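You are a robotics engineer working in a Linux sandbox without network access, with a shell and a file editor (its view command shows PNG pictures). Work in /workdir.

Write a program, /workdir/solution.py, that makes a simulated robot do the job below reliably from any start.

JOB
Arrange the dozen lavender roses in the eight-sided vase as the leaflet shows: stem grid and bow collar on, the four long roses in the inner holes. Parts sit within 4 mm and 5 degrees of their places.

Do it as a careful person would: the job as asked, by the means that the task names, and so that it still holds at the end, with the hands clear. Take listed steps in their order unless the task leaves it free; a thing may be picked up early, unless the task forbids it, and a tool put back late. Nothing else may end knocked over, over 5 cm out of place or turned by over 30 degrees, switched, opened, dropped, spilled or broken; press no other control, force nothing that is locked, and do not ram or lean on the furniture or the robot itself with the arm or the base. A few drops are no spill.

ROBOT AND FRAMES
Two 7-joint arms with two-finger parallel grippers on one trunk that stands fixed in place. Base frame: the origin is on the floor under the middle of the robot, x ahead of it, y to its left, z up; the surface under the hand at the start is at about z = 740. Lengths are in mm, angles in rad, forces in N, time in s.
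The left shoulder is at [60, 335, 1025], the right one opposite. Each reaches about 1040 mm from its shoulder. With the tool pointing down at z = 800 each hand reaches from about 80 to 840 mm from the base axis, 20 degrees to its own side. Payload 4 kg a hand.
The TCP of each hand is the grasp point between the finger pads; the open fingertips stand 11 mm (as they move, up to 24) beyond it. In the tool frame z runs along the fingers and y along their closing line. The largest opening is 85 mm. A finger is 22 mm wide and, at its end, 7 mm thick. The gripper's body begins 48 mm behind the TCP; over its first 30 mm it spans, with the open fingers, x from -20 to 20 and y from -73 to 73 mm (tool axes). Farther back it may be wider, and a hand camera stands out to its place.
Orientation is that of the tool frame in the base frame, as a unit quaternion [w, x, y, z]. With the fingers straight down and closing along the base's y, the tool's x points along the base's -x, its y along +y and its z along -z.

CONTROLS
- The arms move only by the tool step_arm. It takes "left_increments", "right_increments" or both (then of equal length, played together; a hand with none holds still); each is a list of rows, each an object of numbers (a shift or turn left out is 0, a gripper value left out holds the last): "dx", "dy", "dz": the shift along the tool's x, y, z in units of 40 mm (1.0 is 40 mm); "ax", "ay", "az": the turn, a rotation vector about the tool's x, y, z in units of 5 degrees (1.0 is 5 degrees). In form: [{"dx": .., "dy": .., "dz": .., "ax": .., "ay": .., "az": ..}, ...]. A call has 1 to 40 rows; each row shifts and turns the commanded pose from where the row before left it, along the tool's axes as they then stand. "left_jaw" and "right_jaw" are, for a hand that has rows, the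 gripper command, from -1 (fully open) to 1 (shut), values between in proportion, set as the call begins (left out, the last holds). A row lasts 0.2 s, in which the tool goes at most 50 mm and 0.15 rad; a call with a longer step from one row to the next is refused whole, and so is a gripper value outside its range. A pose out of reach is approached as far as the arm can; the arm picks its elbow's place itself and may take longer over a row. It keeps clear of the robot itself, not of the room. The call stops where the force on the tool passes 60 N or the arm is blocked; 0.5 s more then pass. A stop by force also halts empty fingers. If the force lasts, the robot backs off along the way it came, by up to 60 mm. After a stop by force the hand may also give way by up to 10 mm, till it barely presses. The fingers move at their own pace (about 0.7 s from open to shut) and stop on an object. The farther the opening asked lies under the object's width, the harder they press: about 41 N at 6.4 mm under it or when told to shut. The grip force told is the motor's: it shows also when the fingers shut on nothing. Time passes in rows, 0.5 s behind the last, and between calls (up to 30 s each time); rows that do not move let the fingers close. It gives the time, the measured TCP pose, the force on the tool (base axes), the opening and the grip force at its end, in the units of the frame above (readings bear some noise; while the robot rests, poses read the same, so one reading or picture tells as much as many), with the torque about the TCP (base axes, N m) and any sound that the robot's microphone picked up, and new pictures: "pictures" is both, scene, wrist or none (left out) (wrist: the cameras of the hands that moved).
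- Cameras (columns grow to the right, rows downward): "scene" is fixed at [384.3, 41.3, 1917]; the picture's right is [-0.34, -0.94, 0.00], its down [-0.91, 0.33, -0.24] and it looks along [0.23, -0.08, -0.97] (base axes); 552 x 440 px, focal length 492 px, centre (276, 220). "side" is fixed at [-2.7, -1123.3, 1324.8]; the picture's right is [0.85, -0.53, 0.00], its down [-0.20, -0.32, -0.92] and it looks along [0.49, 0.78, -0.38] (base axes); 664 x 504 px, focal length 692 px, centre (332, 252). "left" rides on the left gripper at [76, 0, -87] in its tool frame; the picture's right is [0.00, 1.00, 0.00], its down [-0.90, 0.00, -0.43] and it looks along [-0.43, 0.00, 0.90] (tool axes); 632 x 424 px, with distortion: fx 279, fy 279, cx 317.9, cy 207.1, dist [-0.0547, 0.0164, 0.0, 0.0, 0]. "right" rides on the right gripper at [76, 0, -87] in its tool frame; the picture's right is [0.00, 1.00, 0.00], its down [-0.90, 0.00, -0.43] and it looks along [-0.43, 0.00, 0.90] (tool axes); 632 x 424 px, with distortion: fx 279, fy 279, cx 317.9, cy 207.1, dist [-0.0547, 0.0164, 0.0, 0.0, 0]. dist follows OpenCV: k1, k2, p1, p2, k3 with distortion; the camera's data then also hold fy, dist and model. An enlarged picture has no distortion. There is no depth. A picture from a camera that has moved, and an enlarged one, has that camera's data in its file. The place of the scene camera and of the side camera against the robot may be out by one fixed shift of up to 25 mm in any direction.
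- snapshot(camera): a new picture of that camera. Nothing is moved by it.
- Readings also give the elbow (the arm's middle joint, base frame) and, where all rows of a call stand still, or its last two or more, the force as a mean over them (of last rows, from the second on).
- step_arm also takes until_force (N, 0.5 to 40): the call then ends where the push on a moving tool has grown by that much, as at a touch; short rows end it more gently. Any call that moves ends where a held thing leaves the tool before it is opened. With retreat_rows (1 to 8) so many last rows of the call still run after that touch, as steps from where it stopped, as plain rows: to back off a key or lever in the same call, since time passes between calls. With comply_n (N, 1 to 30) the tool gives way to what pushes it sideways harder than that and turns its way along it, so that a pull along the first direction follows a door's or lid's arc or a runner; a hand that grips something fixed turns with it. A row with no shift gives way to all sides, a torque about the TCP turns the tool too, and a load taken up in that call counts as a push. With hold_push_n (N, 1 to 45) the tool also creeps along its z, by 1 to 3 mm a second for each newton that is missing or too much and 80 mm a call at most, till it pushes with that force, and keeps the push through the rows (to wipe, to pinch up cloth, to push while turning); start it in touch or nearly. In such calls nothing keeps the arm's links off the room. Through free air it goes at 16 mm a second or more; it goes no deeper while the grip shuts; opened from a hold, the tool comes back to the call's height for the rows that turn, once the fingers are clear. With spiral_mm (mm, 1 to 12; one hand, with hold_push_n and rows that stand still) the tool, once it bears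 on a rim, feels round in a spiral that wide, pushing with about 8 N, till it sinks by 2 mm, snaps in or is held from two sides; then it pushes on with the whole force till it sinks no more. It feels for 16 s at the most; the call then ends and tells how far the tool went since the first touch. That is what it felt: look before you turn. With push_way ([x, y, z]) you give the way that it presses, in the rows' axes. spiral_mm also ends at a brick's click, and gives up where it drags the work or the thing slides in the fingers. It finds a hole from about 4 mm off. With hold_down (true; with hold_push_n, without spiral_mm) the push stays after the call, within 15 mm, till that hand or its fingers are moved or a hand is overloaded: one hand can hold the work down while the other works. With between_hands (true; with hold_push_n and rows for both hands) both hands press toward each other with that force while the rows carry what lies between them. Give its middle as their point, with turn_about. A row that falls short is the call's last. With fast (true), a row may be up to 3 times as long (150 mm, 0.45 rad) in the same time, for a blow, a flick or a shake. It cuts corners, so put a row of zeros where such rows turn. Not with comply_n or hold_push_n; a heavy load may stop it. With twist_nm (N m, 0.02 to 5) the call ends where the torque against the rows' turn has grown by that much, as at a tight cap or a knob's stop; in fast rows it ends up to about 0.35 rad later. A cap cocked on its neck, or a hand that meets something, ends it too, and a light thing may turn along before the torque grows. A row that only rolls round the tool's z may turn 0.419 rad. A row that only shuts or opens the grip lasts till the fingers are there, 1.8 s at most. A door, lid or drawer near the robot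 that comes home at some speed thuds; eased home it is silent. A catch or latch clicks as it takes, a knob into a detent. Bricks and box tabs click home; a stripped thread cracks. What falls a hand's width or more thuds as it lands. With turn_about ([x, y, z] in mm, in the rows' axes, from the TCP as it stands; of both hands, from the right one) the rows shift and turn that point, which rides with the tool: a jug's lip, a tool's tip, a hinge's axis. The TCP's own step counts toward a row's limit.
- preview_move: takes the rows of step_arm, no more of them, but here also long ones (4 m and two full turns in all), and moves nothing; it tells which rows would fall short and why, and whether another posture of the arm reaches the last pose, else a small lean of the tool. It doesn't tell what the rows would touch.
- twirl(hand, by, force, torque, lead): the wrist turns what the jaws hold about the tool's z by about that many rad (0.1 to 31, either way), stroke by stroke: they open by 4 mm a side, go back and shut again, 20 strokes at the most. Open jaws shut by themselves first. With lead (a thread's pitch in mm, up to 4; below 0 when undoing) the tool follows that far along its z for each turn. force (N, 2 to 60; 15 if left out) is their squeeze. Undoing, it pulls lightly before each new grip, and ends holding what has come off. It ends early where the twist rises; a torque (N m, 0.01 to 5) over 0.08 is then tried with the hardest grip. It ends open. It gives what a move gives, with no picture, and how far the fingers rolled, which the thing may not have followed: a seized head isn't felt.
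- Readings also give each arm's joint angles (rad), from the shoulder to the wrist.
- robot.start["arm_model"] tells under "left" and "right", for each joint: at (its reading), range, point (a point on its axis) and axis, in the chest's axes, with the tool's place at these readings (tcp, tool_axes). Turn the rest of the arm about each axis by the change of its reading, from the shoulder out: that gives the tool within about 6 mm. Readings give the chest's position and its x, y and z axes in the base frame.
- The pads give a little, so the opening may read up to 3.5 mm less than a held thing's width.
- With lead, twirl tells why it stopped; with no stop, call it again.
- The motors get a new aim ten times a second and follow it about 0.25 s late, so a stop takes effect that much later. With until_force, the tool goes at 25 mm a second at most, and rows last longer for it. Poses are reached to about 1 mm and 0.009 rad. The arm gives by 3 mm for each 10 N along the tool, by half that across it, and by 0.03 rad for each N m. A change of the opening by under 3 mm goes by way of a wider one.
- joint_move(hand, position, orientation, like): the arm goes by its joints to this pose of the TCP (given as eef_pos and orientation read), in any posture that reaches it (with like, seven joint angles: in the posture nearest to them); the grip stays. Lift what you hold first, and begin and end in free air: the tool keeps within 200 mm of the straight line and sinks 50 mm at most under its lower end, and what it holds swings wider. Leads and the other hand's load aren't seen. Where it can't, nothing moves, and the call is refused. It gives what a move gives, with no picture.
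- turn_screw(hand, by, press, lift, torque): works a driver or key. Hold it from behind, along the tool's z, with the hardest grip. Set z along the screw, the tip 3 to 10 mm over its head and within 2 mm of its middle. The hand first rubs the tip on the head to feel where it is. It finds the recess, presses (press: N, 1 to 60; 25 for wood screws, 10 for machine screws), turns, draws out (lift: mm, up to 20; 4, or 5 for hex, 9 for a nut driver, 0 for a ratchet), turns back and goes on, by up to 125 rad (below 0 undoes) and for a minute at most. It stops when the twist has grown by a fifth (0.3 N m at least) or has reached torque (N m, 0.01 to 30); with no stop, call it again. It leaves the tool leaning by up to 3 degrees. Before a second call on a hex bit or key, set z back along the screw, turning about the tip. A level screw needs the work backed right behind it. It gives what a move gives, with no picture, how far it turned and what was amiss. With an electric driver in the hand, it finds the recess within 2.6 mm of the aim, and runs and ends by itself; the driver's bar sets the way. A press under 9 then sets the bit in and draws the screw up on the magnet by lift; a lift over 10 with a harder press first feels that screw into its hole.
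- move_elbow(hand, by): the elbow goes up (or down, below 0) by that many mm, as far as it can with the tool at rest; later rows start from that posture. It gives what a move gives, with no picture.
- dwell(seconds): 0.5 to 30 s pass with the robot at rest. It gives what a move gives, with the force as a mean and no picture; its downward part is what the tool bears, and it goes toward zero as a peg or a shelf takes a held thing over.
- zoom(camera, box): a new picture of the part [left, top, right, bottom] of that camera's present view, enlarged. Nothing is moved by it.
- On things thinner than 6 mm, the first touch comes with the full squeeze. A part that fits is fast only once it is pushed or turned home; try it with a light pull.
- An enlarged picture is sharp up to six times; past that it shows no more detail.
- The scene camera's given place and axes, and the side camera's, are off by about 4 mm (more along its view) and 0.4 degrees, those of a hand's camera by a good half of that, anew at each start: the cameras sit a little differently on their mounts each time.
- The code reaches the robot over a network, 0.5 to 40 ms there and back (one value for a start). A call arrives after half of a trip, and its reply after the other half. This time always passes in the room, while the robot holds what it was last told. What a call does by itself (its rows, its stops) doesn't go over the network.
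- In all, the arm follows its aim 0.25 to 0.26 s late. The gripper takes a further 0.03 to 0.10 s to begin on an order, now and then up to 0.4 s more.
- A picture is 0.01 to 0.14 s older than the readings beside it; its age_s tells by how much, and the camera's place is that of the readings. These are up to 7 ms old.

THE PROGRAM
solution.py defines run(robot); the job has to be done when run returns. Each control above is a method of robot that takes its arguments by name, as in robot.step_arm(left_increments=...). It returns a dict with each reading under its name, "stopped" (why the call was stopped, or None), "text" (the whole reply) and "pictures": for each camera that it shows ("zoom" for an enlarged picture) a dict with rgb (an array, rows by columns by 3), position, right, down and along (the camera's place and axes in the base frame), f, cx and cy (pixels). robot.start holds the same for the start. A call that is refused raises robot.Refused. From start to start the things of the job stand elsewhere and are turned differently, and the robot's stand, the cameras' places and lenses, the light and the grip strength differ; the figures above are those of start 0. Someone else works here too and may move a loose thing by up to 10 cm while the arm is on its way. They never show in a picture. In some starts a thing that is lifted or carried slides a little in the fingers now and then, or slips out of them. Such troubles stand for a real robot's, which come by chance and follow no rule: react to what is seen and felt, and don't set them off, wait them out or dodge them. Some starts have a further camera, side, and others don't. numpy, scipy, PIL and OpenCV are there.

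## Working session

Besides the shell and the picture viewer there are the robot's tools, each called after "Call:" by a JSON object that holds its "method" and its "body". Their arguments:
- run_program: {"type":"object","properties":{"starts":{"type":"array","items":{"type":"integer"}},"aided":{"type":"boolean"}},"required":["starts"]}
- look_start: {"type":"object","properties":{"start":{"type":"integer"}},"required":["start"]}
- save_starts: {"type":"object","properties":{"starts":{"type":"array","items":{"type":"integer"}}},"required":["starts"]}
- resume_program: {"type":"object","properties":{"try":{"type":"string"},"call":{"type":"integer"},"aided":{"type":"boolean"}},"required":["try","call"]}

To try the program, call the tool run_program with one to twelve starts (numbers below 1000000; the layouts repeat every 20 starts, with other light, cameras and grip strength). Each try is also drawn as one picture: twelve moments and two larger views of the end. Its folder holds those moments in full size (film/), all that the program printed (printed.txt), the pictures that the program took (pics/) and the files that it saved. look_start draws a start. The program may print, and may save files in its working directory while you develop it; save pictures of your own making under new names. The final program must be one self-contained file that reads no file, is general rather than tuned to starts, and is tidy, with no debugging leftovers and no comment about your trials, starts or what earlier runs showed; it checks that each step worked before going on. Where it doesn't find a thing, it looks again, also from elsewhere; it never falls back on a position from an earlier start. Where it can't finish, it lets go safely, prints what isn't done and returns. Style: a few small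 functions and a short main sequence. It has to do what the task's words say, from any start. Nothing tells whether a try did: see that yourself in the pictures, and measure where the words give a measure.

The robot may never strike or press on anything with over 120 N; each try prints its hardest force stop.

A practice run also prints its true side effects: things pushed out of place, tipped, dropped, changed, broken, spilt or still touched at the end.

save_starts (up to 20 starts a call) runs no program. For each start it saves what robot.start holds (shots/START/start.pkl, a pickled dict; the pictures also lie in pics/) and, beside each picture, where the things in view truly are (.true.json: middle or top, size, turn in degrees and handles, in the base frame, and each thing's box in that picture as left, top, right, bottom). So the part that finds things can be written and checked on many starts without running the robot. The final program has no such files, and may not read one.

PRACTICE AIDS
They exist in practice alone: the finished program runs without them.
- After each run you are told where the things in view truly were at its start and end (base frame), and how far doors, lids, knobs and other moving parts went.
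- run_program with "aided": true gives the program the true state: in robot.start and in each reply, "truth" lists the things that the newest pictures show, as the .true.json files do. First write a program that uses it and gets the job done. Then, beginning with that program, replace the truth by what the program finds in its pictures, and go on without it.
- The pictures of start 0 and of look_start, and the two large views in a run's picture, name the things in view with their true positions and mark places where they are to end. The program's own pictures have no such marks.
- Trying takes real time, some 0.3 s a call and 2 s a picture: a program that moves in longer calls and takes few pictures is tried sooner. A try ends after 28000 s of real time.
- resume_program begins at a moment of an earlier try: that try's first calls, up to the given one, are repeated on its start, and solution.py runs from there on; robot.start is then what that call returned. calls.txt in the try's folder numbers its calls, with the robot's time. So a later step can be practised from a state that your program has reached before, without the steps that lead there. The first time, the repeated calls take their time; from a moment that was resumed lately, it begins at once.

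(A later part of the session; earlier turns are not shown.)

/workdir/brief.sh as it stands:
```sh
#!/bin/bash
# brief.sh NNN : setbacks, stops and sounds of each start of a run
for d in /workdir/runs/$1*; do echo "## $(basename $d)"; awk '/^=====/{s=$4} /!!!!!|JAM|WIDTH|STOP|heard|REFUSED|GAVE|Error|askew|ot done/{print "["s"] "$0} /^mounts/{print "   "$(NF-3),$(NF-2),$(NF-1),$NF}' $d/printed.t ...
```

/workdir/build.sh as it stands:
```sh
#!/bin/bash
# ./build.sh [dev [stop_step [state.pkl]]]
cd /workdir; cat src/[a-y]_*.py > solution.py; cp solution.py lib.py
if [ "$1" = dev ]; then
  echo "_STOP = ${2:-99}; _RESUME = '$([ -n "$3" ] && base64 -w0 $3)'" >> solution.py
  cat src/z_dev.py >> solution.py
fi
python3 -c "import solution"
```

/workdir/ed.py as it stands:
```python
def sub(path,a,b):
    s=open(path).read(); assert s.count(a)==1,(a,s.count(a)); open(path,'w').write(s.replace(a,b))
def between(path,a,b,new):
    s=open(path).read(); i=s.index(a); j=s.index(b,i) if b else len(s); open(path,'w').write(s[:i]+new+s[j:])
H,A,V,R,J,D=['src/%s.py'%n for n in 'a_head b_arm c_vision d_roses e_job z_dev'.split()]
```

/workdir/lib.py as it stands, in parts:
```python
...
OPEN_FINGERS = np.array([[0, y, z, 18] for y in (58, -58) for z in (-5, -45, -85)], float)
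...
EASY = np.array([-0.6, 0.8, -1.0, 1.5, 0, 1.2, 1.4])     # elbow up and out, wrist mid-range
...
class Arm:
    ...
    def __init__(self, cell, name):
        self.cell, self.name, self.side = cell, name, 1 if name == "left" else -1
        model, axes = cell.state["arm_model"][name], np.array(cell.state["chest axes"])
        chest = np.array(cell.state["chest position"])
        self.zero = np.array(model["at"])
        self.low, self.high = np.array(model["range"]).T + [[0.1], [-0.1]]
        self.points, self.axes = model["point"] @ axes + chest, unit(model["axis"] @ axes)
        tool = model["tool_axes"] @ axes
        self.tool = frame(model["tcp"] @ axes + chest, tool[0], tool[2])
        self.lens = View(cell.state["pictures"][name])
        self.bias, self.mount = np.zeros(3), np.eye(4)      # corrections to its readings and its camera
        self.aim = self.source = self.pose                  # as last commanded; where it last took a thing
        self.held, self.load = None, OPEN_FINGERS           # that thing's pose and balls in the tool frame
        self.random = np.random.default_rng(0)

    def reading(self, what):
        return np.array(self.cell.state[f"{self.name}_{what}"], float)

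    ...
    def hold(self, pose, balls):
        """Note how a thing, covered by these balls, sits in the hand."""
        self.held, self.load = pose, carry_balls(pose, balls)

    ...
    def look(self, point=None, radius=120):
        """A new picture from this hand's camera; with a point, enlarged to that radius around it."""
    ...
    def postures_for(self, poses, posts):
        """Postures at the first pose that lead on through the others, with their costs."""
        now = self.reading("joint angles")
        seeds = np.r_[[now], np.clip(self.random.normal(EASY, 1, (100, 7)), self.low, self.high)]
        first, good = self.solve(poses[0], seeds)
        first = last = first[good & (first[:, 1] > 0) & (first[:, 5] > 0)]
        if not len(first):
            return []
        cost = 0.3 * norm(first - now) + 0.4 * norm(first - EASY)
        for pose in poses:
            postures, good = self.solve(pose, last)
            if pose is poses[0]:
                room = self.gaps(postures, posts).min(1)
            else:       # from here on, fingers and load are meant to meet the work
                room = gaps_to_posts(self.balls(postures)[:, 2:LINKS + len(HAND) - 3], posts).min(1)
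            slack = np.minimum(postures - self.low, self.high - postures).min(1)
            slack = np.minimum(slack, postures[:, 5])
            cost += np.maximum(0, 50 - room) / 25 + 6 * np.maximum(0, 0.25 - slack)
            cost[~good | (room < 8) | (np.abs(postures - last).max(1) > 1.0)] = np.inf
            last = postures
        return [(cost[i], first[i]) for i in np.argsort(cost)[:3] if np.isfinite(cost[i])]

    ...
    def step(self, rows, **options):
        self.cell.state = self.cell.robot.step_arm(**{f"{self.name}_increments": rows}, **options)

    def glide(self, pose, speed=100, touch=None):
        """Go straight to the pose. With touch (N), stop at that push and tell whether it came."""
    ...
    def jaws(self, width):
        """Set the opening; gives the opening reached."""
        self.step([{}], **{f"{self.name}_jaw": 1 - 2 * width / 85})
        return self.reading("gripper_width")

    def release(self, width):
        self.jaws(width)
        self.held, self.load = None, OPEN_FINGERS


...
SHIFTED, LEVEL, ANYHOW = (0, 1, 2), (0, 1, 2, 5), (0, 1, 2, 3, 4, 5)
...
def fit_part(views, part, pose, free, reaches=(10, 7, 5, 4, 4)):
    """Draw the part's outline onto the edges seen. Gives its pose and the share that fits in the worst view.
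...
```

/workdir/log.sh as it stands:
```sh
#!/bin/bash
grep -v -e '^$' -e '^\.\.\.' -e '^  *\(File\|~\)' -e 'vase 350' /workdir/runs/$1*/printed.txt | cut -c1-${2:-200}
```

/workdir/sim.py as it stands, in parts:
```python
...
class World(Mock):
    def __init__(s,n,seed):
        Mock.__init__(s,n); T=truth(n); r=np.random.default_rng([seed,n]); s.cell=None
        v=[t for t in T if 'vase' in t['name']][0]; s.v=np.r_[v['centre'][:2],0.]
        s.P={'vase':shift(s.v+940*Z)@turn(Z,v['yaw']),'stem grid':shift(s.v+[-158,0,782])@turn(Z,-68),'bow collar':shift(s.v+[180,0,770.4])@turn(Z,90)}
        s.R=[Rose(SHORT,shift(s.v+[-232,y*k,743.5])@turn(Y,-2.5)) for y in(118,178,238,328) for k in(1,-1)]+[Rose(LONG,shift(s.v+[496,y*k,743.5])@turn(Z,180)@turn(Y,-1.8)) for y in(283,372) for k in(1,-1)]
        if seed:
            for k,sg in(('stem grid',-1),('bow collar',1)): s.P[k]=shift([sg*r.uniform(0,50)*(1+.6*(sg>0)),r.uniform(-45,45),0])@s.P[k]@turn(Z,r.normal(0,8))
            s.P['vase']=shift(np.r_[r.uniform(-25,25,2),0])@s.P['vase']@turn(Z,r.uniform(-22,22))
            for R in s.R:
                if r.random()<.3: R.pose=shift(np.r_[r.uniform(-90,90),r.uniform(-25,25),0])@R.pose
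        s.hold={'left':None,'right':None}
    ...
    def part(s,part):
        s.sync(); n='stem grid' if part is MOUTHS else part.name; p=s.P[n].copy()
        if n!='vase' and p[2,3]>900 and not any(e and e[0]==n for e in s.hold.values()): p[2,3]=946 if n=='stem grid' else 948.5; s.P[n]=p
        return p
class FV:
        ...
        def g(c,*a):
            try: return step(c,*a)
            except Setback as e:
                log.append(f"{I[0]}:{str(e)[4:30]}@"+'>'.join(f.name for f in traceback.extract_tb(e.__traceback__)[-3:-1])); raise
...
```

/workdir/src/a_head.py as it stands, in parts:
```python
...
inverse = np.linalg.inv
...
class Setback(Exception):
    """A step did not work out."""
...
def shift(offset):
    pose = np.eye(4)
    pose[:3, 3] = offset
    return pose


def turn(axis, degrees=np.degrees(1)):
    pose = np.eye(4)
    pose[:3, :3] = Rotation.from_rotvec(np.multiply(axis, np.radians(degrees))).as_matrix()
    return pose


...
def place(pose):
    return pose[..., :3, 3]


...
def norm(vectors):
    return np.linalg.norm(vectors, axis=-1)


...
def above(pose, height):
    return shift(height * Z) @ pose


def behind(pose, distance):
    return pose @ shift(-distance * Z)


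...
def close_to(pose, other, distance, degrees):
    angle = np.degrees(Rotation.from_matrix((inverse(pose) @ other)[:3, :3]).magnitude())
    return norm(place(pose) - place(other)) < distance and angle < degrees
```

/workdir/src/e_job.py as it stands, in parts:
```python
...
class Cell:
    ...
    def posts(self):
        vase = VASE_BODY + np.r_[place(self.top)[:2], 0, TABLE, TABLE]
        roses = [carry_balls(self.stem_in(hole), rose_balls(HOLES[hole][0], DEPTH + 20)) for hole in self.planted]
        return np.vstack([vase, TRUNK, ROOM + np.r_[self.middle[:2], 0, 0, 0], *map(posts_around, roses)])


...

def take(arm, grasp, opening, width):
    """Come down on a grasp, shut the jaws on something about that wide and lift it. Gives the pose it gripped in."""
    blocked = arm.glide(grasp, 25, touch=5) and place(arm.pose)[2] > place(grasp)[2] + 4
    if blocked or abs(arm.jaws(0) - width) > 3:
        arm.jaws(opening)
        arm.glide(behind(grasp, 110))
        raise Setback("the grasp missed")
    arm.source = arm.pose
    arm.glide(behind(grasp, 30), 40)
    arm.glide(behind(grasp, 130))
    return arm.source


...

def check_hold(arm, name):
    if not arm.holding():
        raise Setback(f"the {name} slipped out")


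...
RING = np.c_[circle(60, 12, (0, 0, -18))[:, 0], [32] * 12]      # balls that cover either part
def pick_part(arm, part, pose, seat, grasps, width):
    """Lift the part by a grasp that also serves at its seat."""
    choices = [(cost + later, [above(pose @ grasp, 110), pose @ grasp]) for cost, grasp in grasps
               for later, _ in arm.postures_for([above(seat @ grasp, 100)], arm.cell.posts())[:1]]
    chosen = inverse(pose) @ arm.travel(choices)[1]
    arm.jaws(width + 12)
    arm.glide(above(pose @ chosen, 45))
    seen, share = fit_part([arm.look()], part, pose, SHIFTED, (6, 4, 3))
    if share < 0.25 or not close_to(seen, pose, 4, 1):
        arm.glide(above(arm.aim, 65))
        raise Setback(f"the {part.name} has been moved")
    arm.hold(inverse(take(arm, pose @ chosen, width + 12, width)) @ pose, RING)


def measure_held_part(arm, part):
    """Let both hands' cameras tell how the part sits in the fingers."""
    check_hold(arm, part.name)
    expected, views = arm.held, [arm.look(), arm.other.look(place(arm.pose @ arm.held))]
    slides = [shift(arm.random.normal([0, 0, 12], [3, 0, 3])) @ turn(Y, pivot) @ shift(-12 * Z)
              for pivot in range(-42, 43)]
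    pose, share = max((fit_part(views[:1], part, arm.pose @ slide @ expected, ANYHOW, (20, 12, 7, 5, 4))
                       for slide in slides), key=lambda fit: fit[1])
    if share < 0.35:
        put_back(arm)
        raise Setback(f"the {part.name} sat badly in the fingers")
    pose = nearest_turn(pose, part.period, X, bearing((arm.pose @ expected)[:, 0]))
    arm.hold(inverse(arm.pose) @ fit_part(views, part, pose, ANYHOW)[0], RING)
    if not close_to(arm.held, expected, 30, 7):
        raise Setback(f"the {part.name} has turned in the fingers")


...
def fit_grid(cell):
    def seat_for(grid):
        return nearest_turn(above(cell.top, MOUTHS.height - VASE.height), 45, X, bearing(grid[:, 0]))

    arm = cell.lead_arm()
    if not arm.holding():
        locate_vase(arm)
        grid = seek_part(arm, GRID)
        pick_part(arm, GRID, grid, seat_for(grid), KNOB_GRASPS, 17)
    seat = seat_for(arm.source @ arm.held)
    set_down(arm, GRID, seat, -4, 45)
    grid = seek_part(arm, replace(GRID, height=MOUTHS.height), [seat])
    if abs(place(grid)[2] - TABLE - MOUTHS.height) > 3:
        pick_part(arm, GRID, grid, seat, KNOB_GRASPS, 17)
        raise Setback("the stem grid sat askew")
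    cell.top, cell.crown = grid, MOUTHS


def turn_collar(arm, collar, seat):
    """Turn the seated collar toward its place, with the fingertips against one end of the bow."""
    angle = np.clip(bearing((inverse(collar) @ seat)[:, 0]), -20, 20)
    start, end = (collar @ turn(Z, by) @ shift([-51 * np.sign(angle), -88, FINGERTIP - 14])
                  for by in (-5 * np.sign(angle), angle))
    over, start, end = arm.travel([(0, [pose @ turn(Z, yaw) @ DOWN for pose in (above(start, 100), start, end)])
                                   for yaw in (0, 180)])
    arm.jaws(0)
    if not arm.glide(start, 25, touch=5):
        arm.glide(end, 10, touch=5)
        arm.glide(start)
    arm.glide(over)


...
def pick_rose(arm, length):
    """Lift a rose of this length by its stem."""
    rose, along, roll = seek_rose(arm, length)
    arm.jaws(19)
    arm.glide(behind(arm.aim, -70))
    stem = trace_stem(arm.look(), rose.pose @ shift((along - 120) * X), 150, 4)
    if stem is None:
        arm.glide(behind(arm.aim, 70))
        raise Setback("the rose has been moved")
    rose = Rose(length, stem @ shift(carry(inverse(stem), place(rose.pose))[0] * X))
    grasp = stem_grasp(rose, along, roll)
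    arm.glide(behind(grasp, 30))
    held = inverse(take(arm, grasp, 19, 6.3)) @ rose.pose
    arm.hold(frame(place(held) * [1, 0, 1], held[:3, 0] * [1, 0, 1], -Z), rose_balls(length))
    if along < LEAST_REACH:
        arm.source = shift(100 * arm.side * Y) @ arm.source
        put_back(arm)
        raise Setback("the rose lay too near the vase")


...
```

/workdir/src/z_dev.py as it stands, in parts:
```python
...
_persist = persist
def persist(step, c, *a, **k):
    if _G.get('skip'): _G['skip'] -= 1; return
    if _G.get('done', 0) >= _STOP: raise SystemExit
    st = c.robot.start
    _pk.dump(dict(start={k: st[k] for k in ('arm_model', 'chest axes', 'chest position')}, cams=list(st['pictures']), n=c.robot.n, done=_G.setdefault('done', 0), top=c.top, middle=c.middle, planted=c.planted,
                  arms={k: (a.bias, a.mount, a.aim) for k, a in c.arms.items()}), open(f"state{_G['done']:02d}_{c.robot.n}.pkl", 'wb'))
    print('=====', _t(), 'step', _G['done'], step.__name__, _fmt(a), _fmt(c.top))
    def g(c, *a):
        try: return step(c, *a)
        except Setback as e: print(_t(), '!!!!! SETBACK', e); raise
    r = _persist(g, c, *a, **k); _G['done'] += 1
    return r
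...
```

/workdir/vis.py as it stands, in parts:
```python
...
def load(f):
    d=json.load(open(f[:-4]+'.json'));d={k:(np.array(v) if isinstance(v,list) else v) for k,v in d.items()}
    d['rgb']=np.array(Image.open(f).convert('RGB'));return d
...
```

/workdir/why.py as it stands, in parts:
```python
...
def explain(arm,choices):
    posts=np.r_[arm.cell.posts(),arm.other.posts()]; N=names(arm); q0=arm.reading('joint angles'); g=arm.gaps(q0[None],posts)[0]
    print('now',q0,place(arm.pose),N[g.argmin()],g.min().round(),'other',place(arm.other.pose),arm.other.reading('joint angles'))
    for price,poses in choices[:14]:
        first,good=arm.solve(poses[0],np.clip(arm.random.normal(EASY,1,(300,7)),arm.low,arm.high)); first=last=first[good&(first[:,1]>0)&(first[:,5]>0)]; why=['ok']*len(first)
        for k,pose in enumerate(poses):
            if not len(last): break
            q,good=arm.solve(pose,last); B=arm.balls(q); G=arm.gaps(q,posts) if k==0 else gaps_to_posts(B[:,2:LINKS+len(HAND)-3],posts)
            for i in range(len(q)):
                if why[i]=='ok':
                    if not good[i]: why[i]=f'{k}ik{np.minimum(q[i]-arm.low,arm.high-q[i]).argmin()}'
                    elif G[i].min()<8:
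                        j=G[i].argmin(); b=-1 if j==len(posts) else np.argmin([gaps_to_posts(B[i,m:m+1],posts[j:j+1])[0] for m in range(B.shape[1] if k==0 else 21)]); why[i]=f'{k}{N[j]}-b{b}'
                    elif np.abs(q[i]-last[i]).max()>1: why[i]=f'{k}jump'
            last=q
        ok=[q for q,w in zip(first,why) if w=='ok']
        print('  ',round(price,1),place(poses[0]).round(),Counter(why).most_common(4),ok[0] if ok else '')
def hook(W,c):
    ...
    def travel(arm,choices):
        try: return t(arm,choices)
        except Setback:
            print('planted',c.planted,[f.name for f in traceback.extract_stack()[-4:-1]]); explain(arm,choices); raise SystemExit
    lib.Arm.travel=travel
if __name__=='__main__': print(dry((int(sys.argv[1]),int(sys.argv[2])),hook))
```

```bash
cd /workdir && python3 - <<'E'
from ed import *
sub(J,"-51 * np.sign","-47 * np.sign")
sub(J,"(-5 * np.sign(angle), angle)","(-8 * np.sign(angle), angle)")
between(J,'def take(','def check_hold','''def take(arm, grasp, over, opening, width):
    """Come down on a grasp, shut the jaws on something about that wide and lift it. Gives the pose it gripped in."""
    blocked = arm.glide(grasp, 25, touch=5) and place(arm.pose)[2] > place(grasp)[2] + 4
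    if blocked or abs(arm.jaws(0) - width) > 3:
        arm.jaws(opening)
        arm.glide(over)
        raise Setback("the grasp missed")
    arm.source = [over, arm.pose]
    arm.glide(above(grasp, 30), 40)
    arm.glide(over)
    return arm.source[1]


def put_back(arm, offset=0 * Y):
    """Lay the held thing down where it came from, or that far from there."""
    width = arm.reading("gripper_width")
    over, grasp = arm.travel([(0, [shift(offset) @ pose for pose in arm.source])])
    arm.glide(grasp, 25, touch=5)
    arm.release(width + 12)
    arm.glide(over)


''')
between(J,'''    choices = [(cost + later, [above(pose @ grasp, 110)''','def measure_held_part','''    choices = [(cost + later, [above(pose @ grasp, 120), pose @ grasp]) for cost, grasp in grasps
               for later, _ in arm.postures_for([above(seat @ grasp, 110)], arm.cell.posts())[:1]]
    over, grasp = arm.travel(choices)
    arm.jaws(width + 12)
    arm.glide(above(grasp, 45))
    seen, share = fit_part([arm.look()], part, pose, SHIFTED, (6, 4, 3))
    if share < 0.25 or not close_to(seen, pose, 4, 1):
        arm.glide(over)
        raise Setback(f"the {part.name} has been moved")
    arm.hold(inverse(take(arm, grasp, over, width + 12, width)) @ pose, RING)


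''')
sub(J,"seat_for(arm.source @ arm.held)","seat_for(arm.source[1] @ arm.held)")
sub(J,'''    arm.jaws(19)
    arm.glide(behind(arm.aim, -70))
''','''    over = arm.aim
    arm.jaws(19)
    arm.glide(behind(over, -70))
''')
sub(J,"        arm.glide(behind(arm.aim, 70))\n","        arm.glide(over)\n")
sub(J,"take(arm, grasp, 19, 6.3)","take(arm, grasp, over, 19, 6.3)")
sub(J,'''        arm.source = shift(100 * arm.side * Y) @ arm.source
        put_back(arm)
''','''        put_back(arm, 100 * arm.side * Y)
''')
between(A,"        self.aim = self.source","        self.random =",'''        self.aim = self.pose                                # as last commanded
        self.source = []                                    # the poses over and at the last grasp
        self.held, self.load = None, OPEN_FINGERS           # the held thing's pose and balls in the tool frame
''')
s=open('why.py').read()
s=s.replace("        except Setback:\n","        except Setback:\n            if c.setbacks<int((sys.argv+[0])[3]): raise\n").replace("choices[:14]","sorted(choices,key=lambda c:c[0])[:30]")
open('why.py','w').write(s)
E
./build.sh; (python3 why.py 0 1 2 > /tmp/w1 &  python3 why.py 4 5 > /tmp/w2; wait); cat /tmp/w1 /tmp/w2
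```

```text
planted set() ['g', 'fit_collar', 'pick_part']
now [ 0.13  1.06 -0.45  0.76  0.17  0.99  0.52] [785.87 -50.79 899.16] vase 52.0 other [ 486.2   431.05 1110.  ] [-0.41  0.31 -0.26  1.29  0.08  1.55 -0.62]
   3.0 [811.  46. 902.] [] 
   3.0 [830.  42. 902.] [] 
   3.1 [774.  39. 902.] [] 
   3.2 [ 801. -100.  902.] [] 
   3.2 [792.  45. 902.] [] 
   3.3 [782. -96. 902.] [] 
   3.4 [847.  34. 902.] [] 
   3.5 [811.  46. 902.] [] 
   3.5 [820. -99. 902.] [] 
   3.8 [792.  45. 902.] [] 
   3.9 [820. -99. 902.] [] 
   3.9 [758.  28. 902.] [] 
   3.9 [774.  39. 902.] [] 
   3.9 [838. -93. 902.] [] 
   3.9 [790. -99. 901.] [] 
   3.9 [772. -92. 901.] [] 
   4.0 [ 801. -100.  902.] [] 
   4.1 [830.  42. 902.] [] 
   4.3 [854. -82. 902.] [] 
   4.4 [782. -96. 902.] [] 
   4.4 [758.  28. 902.] [] 
   4.4 [764.  33. 901.] [] 
   4.5 [ 809. -100.  901.] [] 
   4.5 [756. -81. 901.] [] 
   4.5 [838. -93. 902.] [] 
   4.5 [781.  42. 901.] [] 
   4.7 [800.  46. 901.] [] 
   4.8 [847.  34. 902.] [] 
   4.9 [750.  21. 901.] [] 
   5.0 [819.  45. 901.] [] 
planted {0, 1, 2, 3, 4, 9, 10, 11} ['g', 'plant_rose', 'insert_rose']
now [-0.03  0.74 -0.12  1.3   0.1   1.06 -0.11] [634.37 305.87 887.68] vase 60.0 other [ 382.62  145.26 1169.43] [ 0.32  0.38 -1.18  1.47  0.93  1.08  2.15]
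   1.4 [ 766.  246. 1282.] [] 
   1.5 [ 749.  257. 1282.] [] 
   1.7 [ 730.  265. 1282.] [] 
   1.9 [ 710.  272. 1282.] [] 
   2.1 [ 689.  275. 1283.] [] 
   2.2 [ 668.  277. 1283.] [('1rose-b19', 223)] 
   2.4 [ 648.  275. 1283.] [('1rose-b19', 191), ('0leaf-b6', 11)] 
   2.6 [ 627.  272. 1283.] [('1rose-b19', 215), ('0leaf-b6', 17)] 
   2.8 [ 607.  265. 1283.] [('1rose-b19', 218), ('0leaf-b6', 13)] 
   2.9 [ 588.  257. 1283.] [('1rose-b19', 214), ('0leaf-b6', 11)] 
   3.1 [ 570.  246. 1284.] [('1rose-b19', 209), ('0leaf-b6', 10), ('0leaf-b5', 1)] 
   3.3 [ 554.  233. 1284.] [('1rose-b19', 196), ('0leaf-b6', 6), ('0leaf-b5', 2)] 
   3.5 [ 539.  218. 1284.] [('1rose-b17', 126), ('1ik0', 4), ('0leaf-b6', 4), ('0o12-b6', 1)] 
```

```bash
cd /workdir && python3 - <<'E'
from ed import *
sub(A,"""        cost = 0.3 * norm(first - now) + 0.4 * norm(first - EASY)
""","""        cost = 0.3 * norm(first - now) + 0.4 * norm(first - EASY)
        least_room = 8 if self.cell.setbacks < 4 else -8        # balls and posts are generous
""")
sub(A,"(room < 8)","(room < least_room)")
s=open('sim.py').read()
s=s.replace("shift(np.r_[r.uniform(-25,25,2),0])@s.P['vase']@turn(Z,r.uniform(-22,22))","shift(np.r_[r.uniform(-25,25,2)*[1.4,2],0])@s.P['vase']@turn(Z,r.uniform(-22,22)*.2)").replace("*(1+.6*(sg>0))","")
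open('sim.py','w').write(s)
sub(D,"    r = _persist(g, c,","    g.__name__ = step.__name__\n    r = _persist(g, c,")
E
./build.sh dev; (nohup python3 sim.py 4,0,10,3,1,12 5,6,7,8,9,10,11,12 > /tmp/sim1.txt 2>&1 &) ; sleep 200; cat /tmp/sim1.txt
```

```text
4/5 [550.  90.] t=684.5 cpu=53 11:left arm finds no clear wa@plant_rose>insert_rose x4 | 14:rose lay too near the vase@g>plant_rose x1
0/5 [550. -10.] t=658.8 cpu=54 2:left arm finds no clear wa@fit_collar>pick_part x2
10/5 [500. -10.] t=665.4 cpu=54 14:rose lay too near the vase@g>plant_rose x1
3/5 [500.  90.] t=664.8 cpu=51 6:right arm falls short@plant_rose>insert_rose x1 | 14:rose lay too near the vase@g>plant_rose x1
1/5 [441. 143.] t=640.5 cpu=51 
12/5 [450. -10.] t=685.9 cpu=59 2:left arm finds no clear wa@fit_collar>set_down x8 | 14:rose lay too near the vase@g>plant_rose x1
```

Call:
{"method": "run_program", "body": {"starts": [23,44,71]}}

```text
start 23: the program ran to its end; ended at 930 s after 519 calls; force stops 0; side effects: none; picture: runs/028_start23/film.png
truly, at the start (base frame, mm): eight-sided vase middle [500.0, 90.0, 840.0], turned -68.0 degrees; stem grid middle [340.0, 88.0, 774.0], turned -71.0 degrees; bow collar middle [680.0, 90.0, 755.0], turned 90.0 degrees; long lavender rose middle [646.0, 462.0, 754.0], turned 180.0 degrees; long lavender rose middle [646.0, 373.0, 754.0], turned 180.0 degrees; long lavender rose middle [646.0, -193.0, 754.0], turned 180.0 degrees; long lavender rose middle [646.0, -282.0, 754.0], turned 180.0 degrees; short lavender rose middle [524.0, 418.0, 754.0], turned 0.0 degrees; short lavender rose middle [524.0, 328.0, 754.0], turned 0.0 degrees; short lavender rose middle [524.0, 268.0, 754.0], turned 0.0 degrees; short lavender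 rose middle [524.0, 208.0, 754.0], turned 0.0 degrees; short lavender rose middle [524.0, -28.0, 754.0], turned 0.0 degrees; short lavender rose middle [524.0, -88.0, 754.0], turned 0.0 degrees; short lavender rose middle [524.0, -148.0, 754.0], turned 0.0 degrees; short lavender rose middle [524.0, -238.0, 754.0], turned 0.0 degrees; folded baby t-shirt middle [513.0, -458.0, 775.0], turned -90.0 degrees
truly, at the end (base frame, mm): eight-sided vase middle [500.0, 90.0, 840.0], turned -68.0 degrees; stem grid middle [499.0, 89.0, 938.0], turned -68.0 degrees; bow collar middle [493.0, 86.0, 933.0], turned -68.0 degrees; long lavender rose middle [514.0, 125.0, 1108.0], turned -97.0 degrees; long lavender rose middle [467.0, 101.0, 1109.0], turned -76.0 degrees; long lavender rose middle [533.0, 77.0, 1109.0], turned 105.0 degrees; long lavender rose middle [486.0, 60.0, 1109.0], turned 82.0 degrees; short lavender rose middle [458.0, 131.0, 1007.0], turned -83.0 degrees; short lavender rose middle [558.0, 90.0, 1007.0], turned -97.0 degrees; short lavender rose middle [542.0, 130.0, 1007.0], turned -89.0 degrees; short lavender rose middle [499.0, 148.0, 1007.0], turned -66.0 degrees; short lavender rose middle [458.0, 48.0, 1007.0], turned 67.0 degrees; short lavender rose middle [541.0, 48.0, 1007.0], turned 103.0 degrees; short lavender rose middle [440.0, 89.0, 1007.0], turned 83.0 degrees; short lavender rose middle [499.0, 31.0, 1007.0], turned 90.0 degrees; folded baby t-shirt middle [513.0, -458.0, 775.0], turned -90.0 degrees

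start 44: the program ran to its end; ended at 873 s after 507 calls; force stops 0; side effects: none; picture: runs/028_start44/film.png
truly, at the start (base frame, mm): eight-sided vase middle [550.0, 90.0, 840.0], turned -68.0 degrees; stem grid middle [392.0, 90.0, 774.0], turned -68.0 degrees; bow collar middle [730.0, 90.0, 755.0], turned 90.0 degrees; long lavender rose middle [696.0, 462.0, 754.0], turned 180.0 degrees; long lavender rose middle [696.0, 373.0, 754.0], turned 180.0 degrees; long lavender rose middle [696.0, -193.0, 754.0], turned 180.0 degrees; long lavender rose middle [696.0, -282.0, 754.0], turned 180.0 degrees; short lavender rose middle [574.0, 418.0, 754.0], turned 0.0 degrees; short lavender rose middle [574.0, 328.0, 754.0], turned 0.0 degrees; short lavender rose middle [574.0, 268.0, 754.0], turned 0.0 degrees; short lavender rose middle [574.0, 208.0, 754.0], turned 0.0 degrees; short lavender rose middle [574.0, -28.0, 754.0], turned 0.0 degrees; short lavender rose middle [574.0, -88.0, 754.0], turned 0.0 degrees; short lavender rose middle [574.0, -148.0, 754.0], turned 0.0 degrees; short lavender rose middle [574.0, -238.0, 754.0], turned 0.0 degrees
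truly, at the end (base frame, mm): eight-sided vase middle [550.0, 90.0, 840.0], turned -68.0 degrees; stem grid middle [551.0, 90.0, 938.0], turned -66.0 degrees; bow collar middle [544.0, 88.0, 933.0], turned -65.0 degrees; long lavender rose middle [565.0, 126.0, 1108.0], turned -76.0 degrees; long lavender rose middle [519.0, 101.0, 1109.0], turned -75.0 degrees; long lavender rose middle [587.0, 79.0, 1108.0], turned 95.0 degrees; long lavender rose middle [539.0, 57.0, 1109.0], turned 83.0 degrees; short lavender rose middle [508.0, 131.0, 1007.0], turned -77.0 degrees; short lavender rose middle [610.0, 92.0, 1007.0], turned -99.0 degrees; short lavender rose middle [592.0, 133.0, 1007.0], turned -89.0 degrees; short lavender rose middle [550.0, 149.0, 1007.0], turned -68.0 degrees; short lavender rose middle [553.0, 31.0, 1007.0], turned 66.0 degrees; short lavender rose middle [593.0, 50.0, 1007.0], turned 103.0 degrees; short lavender rose middle [492.0, 88.0, 1007.0], turned 76.0 degrees; short lavender rose middle [510.0, 47.0, 1007.0], turned 90.0 degrees; folded baby t-shirt middle [563.0, -458.0, 775.0], turned -90.0 degrees

start 71: the program ran to its end; ended at 851 s after 486 calls; force stops 0; side effects: none; picture: runs/028_start71/film.png
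truly, at the start (base frame, mm): eight-sided vase middle [455.0, 40.0, 840.0], turned -79.0 degrees; stem grid middle [292.0, 40.0, 774.0], turned -68.0 degrees; bow collar middle [630.0, 40.0, 755.0], turned 90.0 degrees; long lavender rose middle [596.0, 412.0, 754.0], turned 180.0 degrees; long lavender rose middle [596.0, 323.0, 754.0], turned 180.0 degrees; long lavender rose middle [596.0, -243.0, 754.0], turned 180.0 degrees; long lavender rose middle [595.0, -332.0, 754.0], turned 180.0 degrees; short lavender rose middle [474.0, 368.0, 754.0], turned 0.0 degrees; short lavender rose middle [474.0, 278.0, 754.0], turned 0.0 degrees; short lavender rose middle [474.0, 218.0, 754.0], turned 0.0 degrees; short lavender rose middle [474.0, 158.0, 754.0], turned 0.0 degrees; short lavender rose middle [474.0, -78.0, 754.0], turned 0.0 degrees; short lavender rose middle [474.0, -138.0, 754.0], turned 0.0 degrees; short lavender rose middle [474.0, -198.0, 754.0], turned 0.0 degrees; short lavender rose middle [474.0, -288.0, 754.0], turned 0.0 degrees
truly, at the end (base frame, mm): eight-sided vase middle [455.0, 40.0, 840.0], turned -79.0 degrees; stem grid middle [456.0, 40.0, 938.0], turned -78.0 degrees; bow collar middle [450.0, 38.0, 933.0], turned -79.0 degrees; long lavender rose middle [428.0, 59.0, 1109.0], turned -76.0 degrees; long lavender rose middle [477.0, 73.0, 1108.0], turned -104.0 degrees; long lavender rose middle [487.0, 23.0, 1109.0], turned 109.0 degrees; long lavender rose middle [438.0, 12.0, 1109.0], turned 83.0 degrees; short lavender rose middle [468.0, 98.0, 1007.0], turned -82.0 degrees; short lavender rose middle [505.0, 73.0, 1007.0], turned -103.0 degrees; short lavender rose middle [398.0, 51.0, 1007.0], turned -78.0 degrees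; short lavender rose middle [423.0, 89.0, 1007.0], turned -59.0 degrees; short lavender rose middle [446.0, -18.0, 1007.0], turned 60.0 degrees; short lavender rose middle [408.0, 7.0, 1007.0], turned 91.0 degrees; short lavender rose middle [514.0, 29.0, 1007.0], turned 112.0 degrees; short lavender rose middle [490.0, -8.0, 1007.0], turned 104.0 degrees; folded baby t-shirt middle [463.0, -508.0, 775.0], turned -90.0 degrees
```

```bash
cd /workdir; ./brief.sh 028; cat /tmp/sim1.txt
```

```text
## 028_start23
      1 [2] 195/102 !!!!! SETBACK the left arm finds no clear way
      1 [7]    REFUSED joint_move it found no way there; nothing moved
      1 [8]    REFUSED joint_move it found no way there; nothing moved
      1 [12]    REFUSED joint_move it found no way there; nothing moved
      1    real 1161 cpu 87
516 930.2 s snapshot
## 028_start44
      1 [7]    REFUSED joint_move it found no way there; nothing moved
      1 [8]    REFUSED joint_move it found no way there; nothing moved
      1 [11]    REFUSED joint_move it found no way there; nothing moved
      1 [11]     JAM 668/383
      1 [11] 676/389 !!!!! SETBACK the stem did not go down its hole
      1 [12]    REFUSED joint_move it found no way there; nothing moved
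      1    real 1102 cpu 82
503 872.6 s snapshot
## 028_start71
      1 [7]    REFUSED joint_move it found no way there; nothing moved
      1    real 1123 cpu 83
485 850.7 s snapshot
4/5 [550.  90.] t=684.5 cpu=53 11:left arm finds no clear wa@plant_rose>insert_rose x4 | 14:rose lay too near the vase@g>plant_rose x1
0/5 [550. -10.] t=658.8 cpu=54 2:left arm finds no clear wa@fit_collar>pick_part x2
10/5 [500. -10.] t=665.4 cpu=54 14:rose lay too near the vase@g>plant_rose x1
3/5 [500.  90.] t=664.8 cpu=51 6:right arm falls short@plant_rose>insert_rose x1 | 14:rose lay too near the vase@g>plant_rose x1
1/5 [441. 143.] t=640.5 cpu=51 
12/5 [450. -10.] t=685.9 cpu=59 2:left arm finds no clear wa@fit_collar>set_down x8 | 14:rose lay too near the vase@g>plant_rose x1
4/6 [550.  90.] t=666.0 cpu=53 
0/6 [550. -10.] t=240.5 cpu=61 2:left arm finds no clear wa@fit_collar>pick_part x6 | 2:right arm finds no clear w@fit_collar>pick_part x6 | Not done: 'g' and what follows it; 0 of 12 roses are in the vase. x1
10/6 [500. -10.] t=683.8 cpu=76 2:left arm finds no clear wa@fit_collar>pick_part x2 | 2:right arm finds no clear w@fit_collar>set_down x7 | 10:rose lay too near the vase@g>plant_rose x1
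3/6 [500.  90.] t=653.6 cpu=54 14:rose lay too near the vase@g>plant_rose x1
1/6 [441. 143.] t=685.6 cpu=64 6:right arm falls short@plant_rose>insert_rose x1 | 10:right arm falls short@plant_rose>insert_rose x1 | 14:left arm finds no clear wa@pick_rose>seek_rose x4 | 14:rose lay too near the vase@g>plant_rose x1
12/6 [450. -10.] t=662.7 cpu=56 7:right arm finds no clear w@plant_rose>insert_rose x4
4/7 [550.  90.] t=671.1 cpu=53 
0/7 [550. -10.] t=659.9 cpu=50 
10/7 [500. -10.] t=634.1 cpu=56 2:left arm finds no clear wa@fit_collar>set_down x3
3/7 [500.  90.] t=604.0 cpu=50 2:left arm finds no clear wa@fit_collar>set_down x1
1/7 [441. 143.] t=636.2 cpu=51 2:left arm finds no clear wa@fit_collar>set_down x1 | 6:right arm falls short@plant_rose>insert_rose x1
12/7 [450. -10.] t=666.3 cpu=57 1:left arm finds no clear wa@fit_grid>set_down x1
4/8 [550.  90.] t=684.1 cpu=55 6:right arm falls short@plant_rose>insert_rose x1 | 14:rose lay too near the vase@g>plant_rose x1
0/8 [550. -10.] t=684.6 cpu=65 2:left arm finds no clear wa@fit_collar>pick_part x2 | 2:right arm finds no clear w@fit_collar>pick_part x2
10/8 [500. -10.] t=605.1 cpu=56 
3/8 [500.  90.] t=619.0 cpu=50 
1/8 [441. 143.] t=643.7 cpu=57 5:right arm falls short@plant_rose>insert_rose x1
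12/8 [450. -10.] t=634.6 cpu=51 2:left arm finds no clear wa@fit_collar>set_down x1
4/9 [550.  90.] t=636.4 cpu=51 
0/9 [550. -10.] t=216.0 cpu=57 2:left arm finds no clear wa@fit_collar>pick_part x6 | 2:right arm finds no clear w@fit_collar>pick_part x6 | Not done: 'g' and what follows it; 0 of 12 roses are in the vase. x1
10/9 [500. -10.] t=661.3 cpu=69 2:left arm finds no clear wa@fit_collar>pick_part x2 | 2:right arm finds no clear w@fit_collar>set_down x2
3/9 [500.  90.] t=614.5 cpu=52 
1/9 [441. 143.] t=655.8 cpu=52 10:rose lay too near the vase@g>plant_rose x1
12/9 [450. -10.] t=632.8 cpu=46 
4/10 [550.  90.] t=652.9 cpu=52 
0/10 [550. -10.] t=213.3 cpu=62 2:left arm finds no clear wa@fit_collar>pick_part x6 | 2:right arm finds no clear w@fit_collar>pick_part x6 | Not done: 'g' and what follows it; 0 of 12 roses are in the vase. x1
10/10 [500. -10.] t=620.3 cpu=51 
3/10 [500.  90.] t=661.2 cpu=53 14:rose lay too near the vase@g>plant_rose x1
1/10 [441. 143.] t=668.2 cpu=59 14:rose lay too near the vase@g>plant_rose x1
12/10 [450. -10.] t=642.0 cpu=58 2:left arm finds no clear wa@fit_collar>set_down x5
4/11 [550.  90.] t=660.1 cpu=48 
0/11 [550. -10.] t=765.0 cpu=71 1:left arm finds no clear wa@fit_grid>pick_part x2 | 1:right arm finds no clear w@fit_grid>pick_part x2 | 2:left arm finds no clear wa@fit_collar>pick_part x2
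10/11 [500. -10.] t=633.8 cpu=49 
3/11 [500.  90.] t=614.1 cpu=46 
1/11 [441. 143.] t=653.1 cpu=55 6:right arm falls short@plant_rose>insert_rose x1 | 8:right arm falls short@plant_rose>insert_rose x1 | 10:right arm falls short@plant_rose>insert_rose x1
12/11 [450. -10.] t=654.2 cpu=55 2:left arm finds no clear wa@fit_collar>set_down x1
4/12 [550.  90.] t=655.7 cpu=56 11:left arm finds no clear wa@plant_rose>insert_rose x4
0/12 [550. -10.] t=697.2 cpu=62 2:left arm finds no clear wa@fit_collar>pick_part x2
10/12 [500. -10.] t=617.4 cpu=46 
3/12 [500.  90.] t=615.5 cpu=44 1:left arm finds no clear wa@fit_grid>set_down x1
1/12 [441. 143.] t=653.6 cpu=48 6:right arm falls short@plant_rose>insert_rose x1 | 10:rose lay too near the vase@g>plant_rose x1
12/12 [450. -10.] t=675.2 cpu=54 7:right arm falls short@plant_rose>insert_rose x1 | 14:rose lay too near the vase@g>plant_rose x1
```

View /workdir/runs/028_start44/film.png

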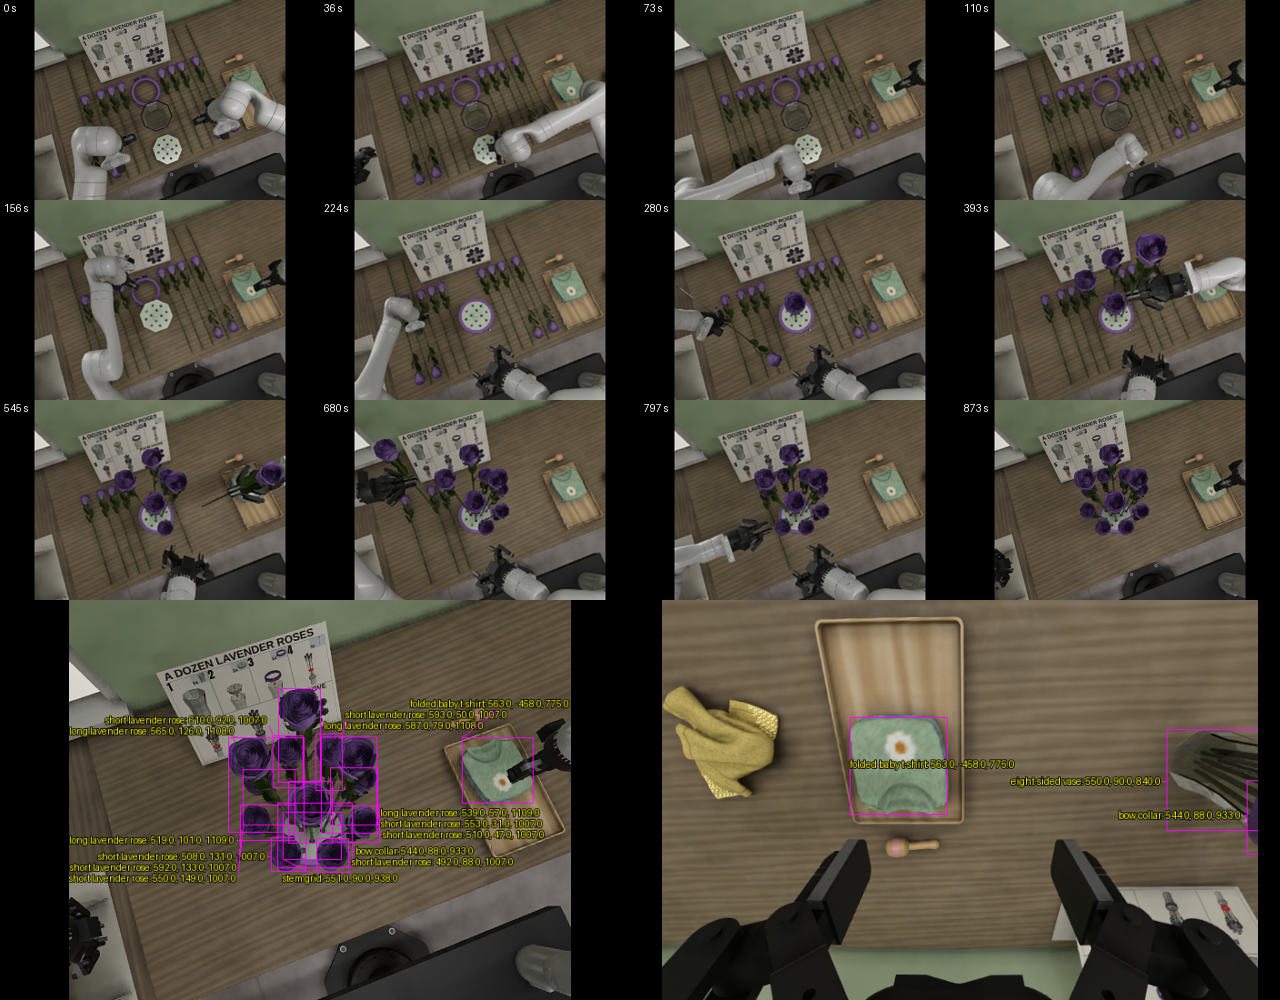

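```bash
cd /workdir && mkdir -p bak028 && cp src/*.py bak028/; ls runs/028_start44 runs/028_start44/film start0 start0/pics; python3 -c "
import json;d=json.load(open('shots/0/pics/000_scene.true.json'));print({k:v for k,v in d.items() if k!='things'})
for t in d['things'][:9]: print(t)"
```

```text
runs/028_start44:
calls.txt
film
film.png
pics
printed.txt
solution.py
state00_0.pkl
state01_41.pkl
state02_76.pkl
state03_114.pkl
state04_141.pkl
state05_171.pkl
state06_201.pkl
state07_229.pkl
state08_262.pkl
state09_294.pkl
state10_323.pkl
state11_352.pkl
state12_402.pkl
state13_432.pkl
state14_461.pkl
state15_495.pkl

runs/028_start44/film:
00_0s.png
01_36s.png
02_73s.png
03_110s.png
04_156s.png
05_224s.png
06_280s.png
07_393s.png
08_545s.png
09_680s.png
10_797s.png
11_873s.png

start0:
pics

start0/pics:
000_left.json
000_left.png
000_right.json
000_right.png
000_scene.json
000_scene.png
000_side.json
000_side.png
{'time_s': 0.0}
{'name': 'eight-sided vase', 'centre': [550.0, -10.0, 840.0], 'size': [148.0, 148.0, 200.0], 'yaw': -68.0, 'tilt': 0, 'foot_top_z': [740.0, 940.0], 'box': [227, 218, 301, 293]}
{'name': 'stem grid', 'centre': [391.0, -12.0, 774.0], 'size': [150.0, 150.0, 69.0], 'yaw': -70.0, 'tilt': 0, 'foot_top_z': [740.0, 809.0], 'box': [257, 298, 324, 367]}
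{'name': 'bow collar', 'centre': [730.0, -10.0, 755.0], 'size': [162.0, 175.0, 31.0], 'yaw': 90.0, 'tilt': 0, 'foot_top_z': [740.0, 771.0], 'box': [209, 162, 275, 234]}
{'name': 'long lavender rose', 'centre': [696.0, 362.0, 754.0], 'size': [50.0, 50.0, 699.0], 'yaw': 180.0, 'tilt': 88, 'foot_top_z': [718.0, 790.0], 'box': [63, 135, 136, 378]}
{'name': 'long lavender rose', 'centre': [696.0, 273.0, 754.0], 'size': [50.0, 50.0, 699.0], 'yaw': 180.0, 'tilt': 88, 'foot_top_z': [718.0, 790.0], 'box': [97, 124, 183, 398]}
{'name': 'long lavender rose', 'centre': [696.0, -293.0, 754.0], 'size': [50.0, 50.0, 699.0], 'yaw': 180.0, 'tilt': 88, 'foot_top_z': [718.0, 790.0], 'box': [304, 57, 421, 310]}
{'name': 'long lavender rose', 'centre': [695.0, -382.0, 754.0], 'size': [50.0, 50.0, 699.0], 'yaw': 180.0, 'tilt': 88, 'foot_top_z': [718.0, 790.0], 'box': [335, 47, 426, 234]}
{'name': 'short lavender rose', 'centre': [574.0, 318.0, 754.0], 'size': [50.0, 50.0, 499.0], 'yaw': 0.0, 'tilt': 87, 'foot_top_z': [718.0, 790.0], 'box': [91, 205, 161, 413]}
{'name': 'short lavender rose', 'centre': [574.0, 228.0, 754.0], 'size': [50.0, 50.0, 499.0], 'yaw': 0.0, 'tilt': 87, 'foot_top_z': [718.0, 790.0], 'box': [128, 193, 200, 398]}
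```

```bash
cd /workdir && for r in 025_start0 025_start12 022; do echo $r; ./log.sh $r 250 | grep -e '=====' -e 'long ([0-9,-]*,110[0-9] ' -e 'touch True' | sed -n '/step 3 /,$p' | cut -c1-150 | awk '/=====/{s=$4; if(s<8)print; next} /touch/{if(s<7)print;next} {print "["s"]"$0}'; done
```

```text
025_start0
===== 242/129 step 3 plant_rose (1) <[549.9 -10.2 946.7] [22.3  0.   0. ]>
    292/155 glide touch True [ 516.2   15.9 1142.5] left [-3.1  0.7 24.6] F [-0.4  0.2  0.2] w 6.0
[3]      TRUE long (517,3,1109 y-83 t4)
===== 295/158 step 4 plant_rose (0) <[551.  -10.5 946. ] [22.3  0.   0. ]>
    340/183 glide touch True [ 566.6   34.3 1141.6] left [-0.1  0.9 24.2] F [0.5 0.1 0.1] w 6.0
[4]      TRUE long (563,22,1109 y-97 t4)
===== 343/186 step 5 plant_rose (3) <[550.9 -10.5 945.9] [22.3  0.   0. ]>
    395/214 glide touch True [ 585.   -35.8 1143.5] left [ 0.9 -0.1 26.7] F [-0.1  0.4  1.1] w 6.0
[5]      TRUE long (582,-24,1109 y97 t4)
===== 398/217 step 6 plant_rose (2) <[551.5 -11.  945.1] [22.3  0.   0. ]>
    443/242 glide touch True [ 534.9  -54.3 1141.5] left [-1.  -1.1 28.4] F [-1.4  0.3  0.3] w 6.1
[6]      TRUE long (537,-43,1109 y76 t3)
===== 446/245 step 7 plant_rose (7) <[551.6 -11.3 945.5] [22.3  0.   0. ]>
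[7]      TRUE long (585,-25,1109 y97 t4) short(492,-11,1007 y83 t9)
[8]      TRUE long (567,24,1108 y-97 t4) long (541,-44,1109 y76 t4) short(594,-52,1007 y96 t9)
[16]END eight(550,-10,840 y-67 t0) stem (551,-11,938 y-67 t0) bow c(544,-13,933 y-68 t0) long (567,23,1108 y-97 t4) long (519,3,1109 y-83 t4) long (587,-2
025_start12
===== 220/120 step 3 plant_rose (1) <[452.3  -9.5 946.2] [22.6  0.   0. ]>
    272/146 glide touch True [ 419.2   16.2 1143.1] left [-1.5 -1.  24.7] F [-0.2 -0.8  0.4] w 6.0
[3]      TRUE long (415,5,1108 y-90 t5)
===== 275/149 step 4 plant_rose (0) <[452.6  -9.1 945.4] [22.5  0.   0. ]>
    320/175 glide touch True [ 470.4   36.1 1144.2] left [-0.1  0.5 26.3] F [0.1 0.  0. ] w 6.0
[4]      TRUE long (465,23,1109 y-104 t4)
===== 324/178 step 5 plant_rose (3) <[452.8  -9.2 945.2] [22.5  0.   0. ]>
    378/207 glide touch True [ 488.2  -32.5 1142.6] left [ 0.3  1.  24. ] F [-0.7  1.8 -0.5] w 5.9
[5]      TRUE long (485,-22,1109 y104 t4)
===== 381/210 step 6 plant_rose (2) <[452.2  -9.8 945.3] [22.5  0.   0. ]>
    425/235 glide touch True [ 436.   -54.1 1145.3] left [-1.4 -1.9 24.4] F [-0.1  0.4  0. ] w 6.0
[6]      TRUE long (438,-42,1109 y83 t4)
===== 428/238 step 7 plant_rose (7) <[452.2  -9.8 945.4] [22.6  0.   0. ]>
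[16]END eight(450,-10,840 y-68 t0) stem (451,-10,938 y-67 t0) bow c(445,-13,933 y-68 t0) long (466,22,1109 y-104 t4) long (416,4,1108 y-90 t5) long (486,-
022
===== 233/127 step 3 plant_rose (0) <[440.4 141.7 946. ] [4.7 0.  0. ]>
    279/152 glide touch True [ 464.   178.5 1142.4] left [ 1.4  0.7 24.3] F [ 0.3 -0.6  0.5] w 6.1
[3]      TRUE long (464,167,1109 y-97 t3)
===== 282/155 step 4 plant_rose (1) <[440.4 141.7 946. ] [4.7 0.  0. ]>
    326/180 glide touch True [ 411.   174.7 1143.4] left [-0.3  0.6 22.8] F [-0.8 -0.2 -0.6] w 6.0
[4]      TRUE long (414,163,1109 y-76 t3)
===== 329/183 step 5 plant_rose (3) <[440.4 141.7 946. ] [4.7 0.  0. ]>
    379/209 glide touch True [ 471.1  107.3 1145.6] left [ 0.3 -0.7 16.9] F [-0.2 -0.4  0.2] w 6.2
[5]      TRUE long (467,118,1109 y111 t4)
===== 382/212 step 6 plant_rose (2) <[440.4 141.7 946. ] [4.7 0.  0. ]>
    427/237 glide touch True [ 413.6  103.9 1144.8] left [-0.9 -1.7 24.1] F [0.2 0.  0.8] w 6.2
[6]      TRUE long (418,116,1109 y76 t3)
===== 430/240 step 7 plant_rose (11) <[440.4 141.7 946. ] [4.7 0.  0. ]>
[12]      TRUE long (411,169,1108 y-75 t5) long (463,170,1109 y-97 t4) long (415,118,1109 y76 t4) short(384,163,1007 y-18 t9) short(387,117,1007 y97 t9) s
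[16]END eight(441,143,840 y-86 t0) stem (440,143,938 y-87 t0) bow c(433,144,933 y-87 t0) long (411,169,1108 y-75 t5) long (463,170,1109 y-97 t4) long (465
```

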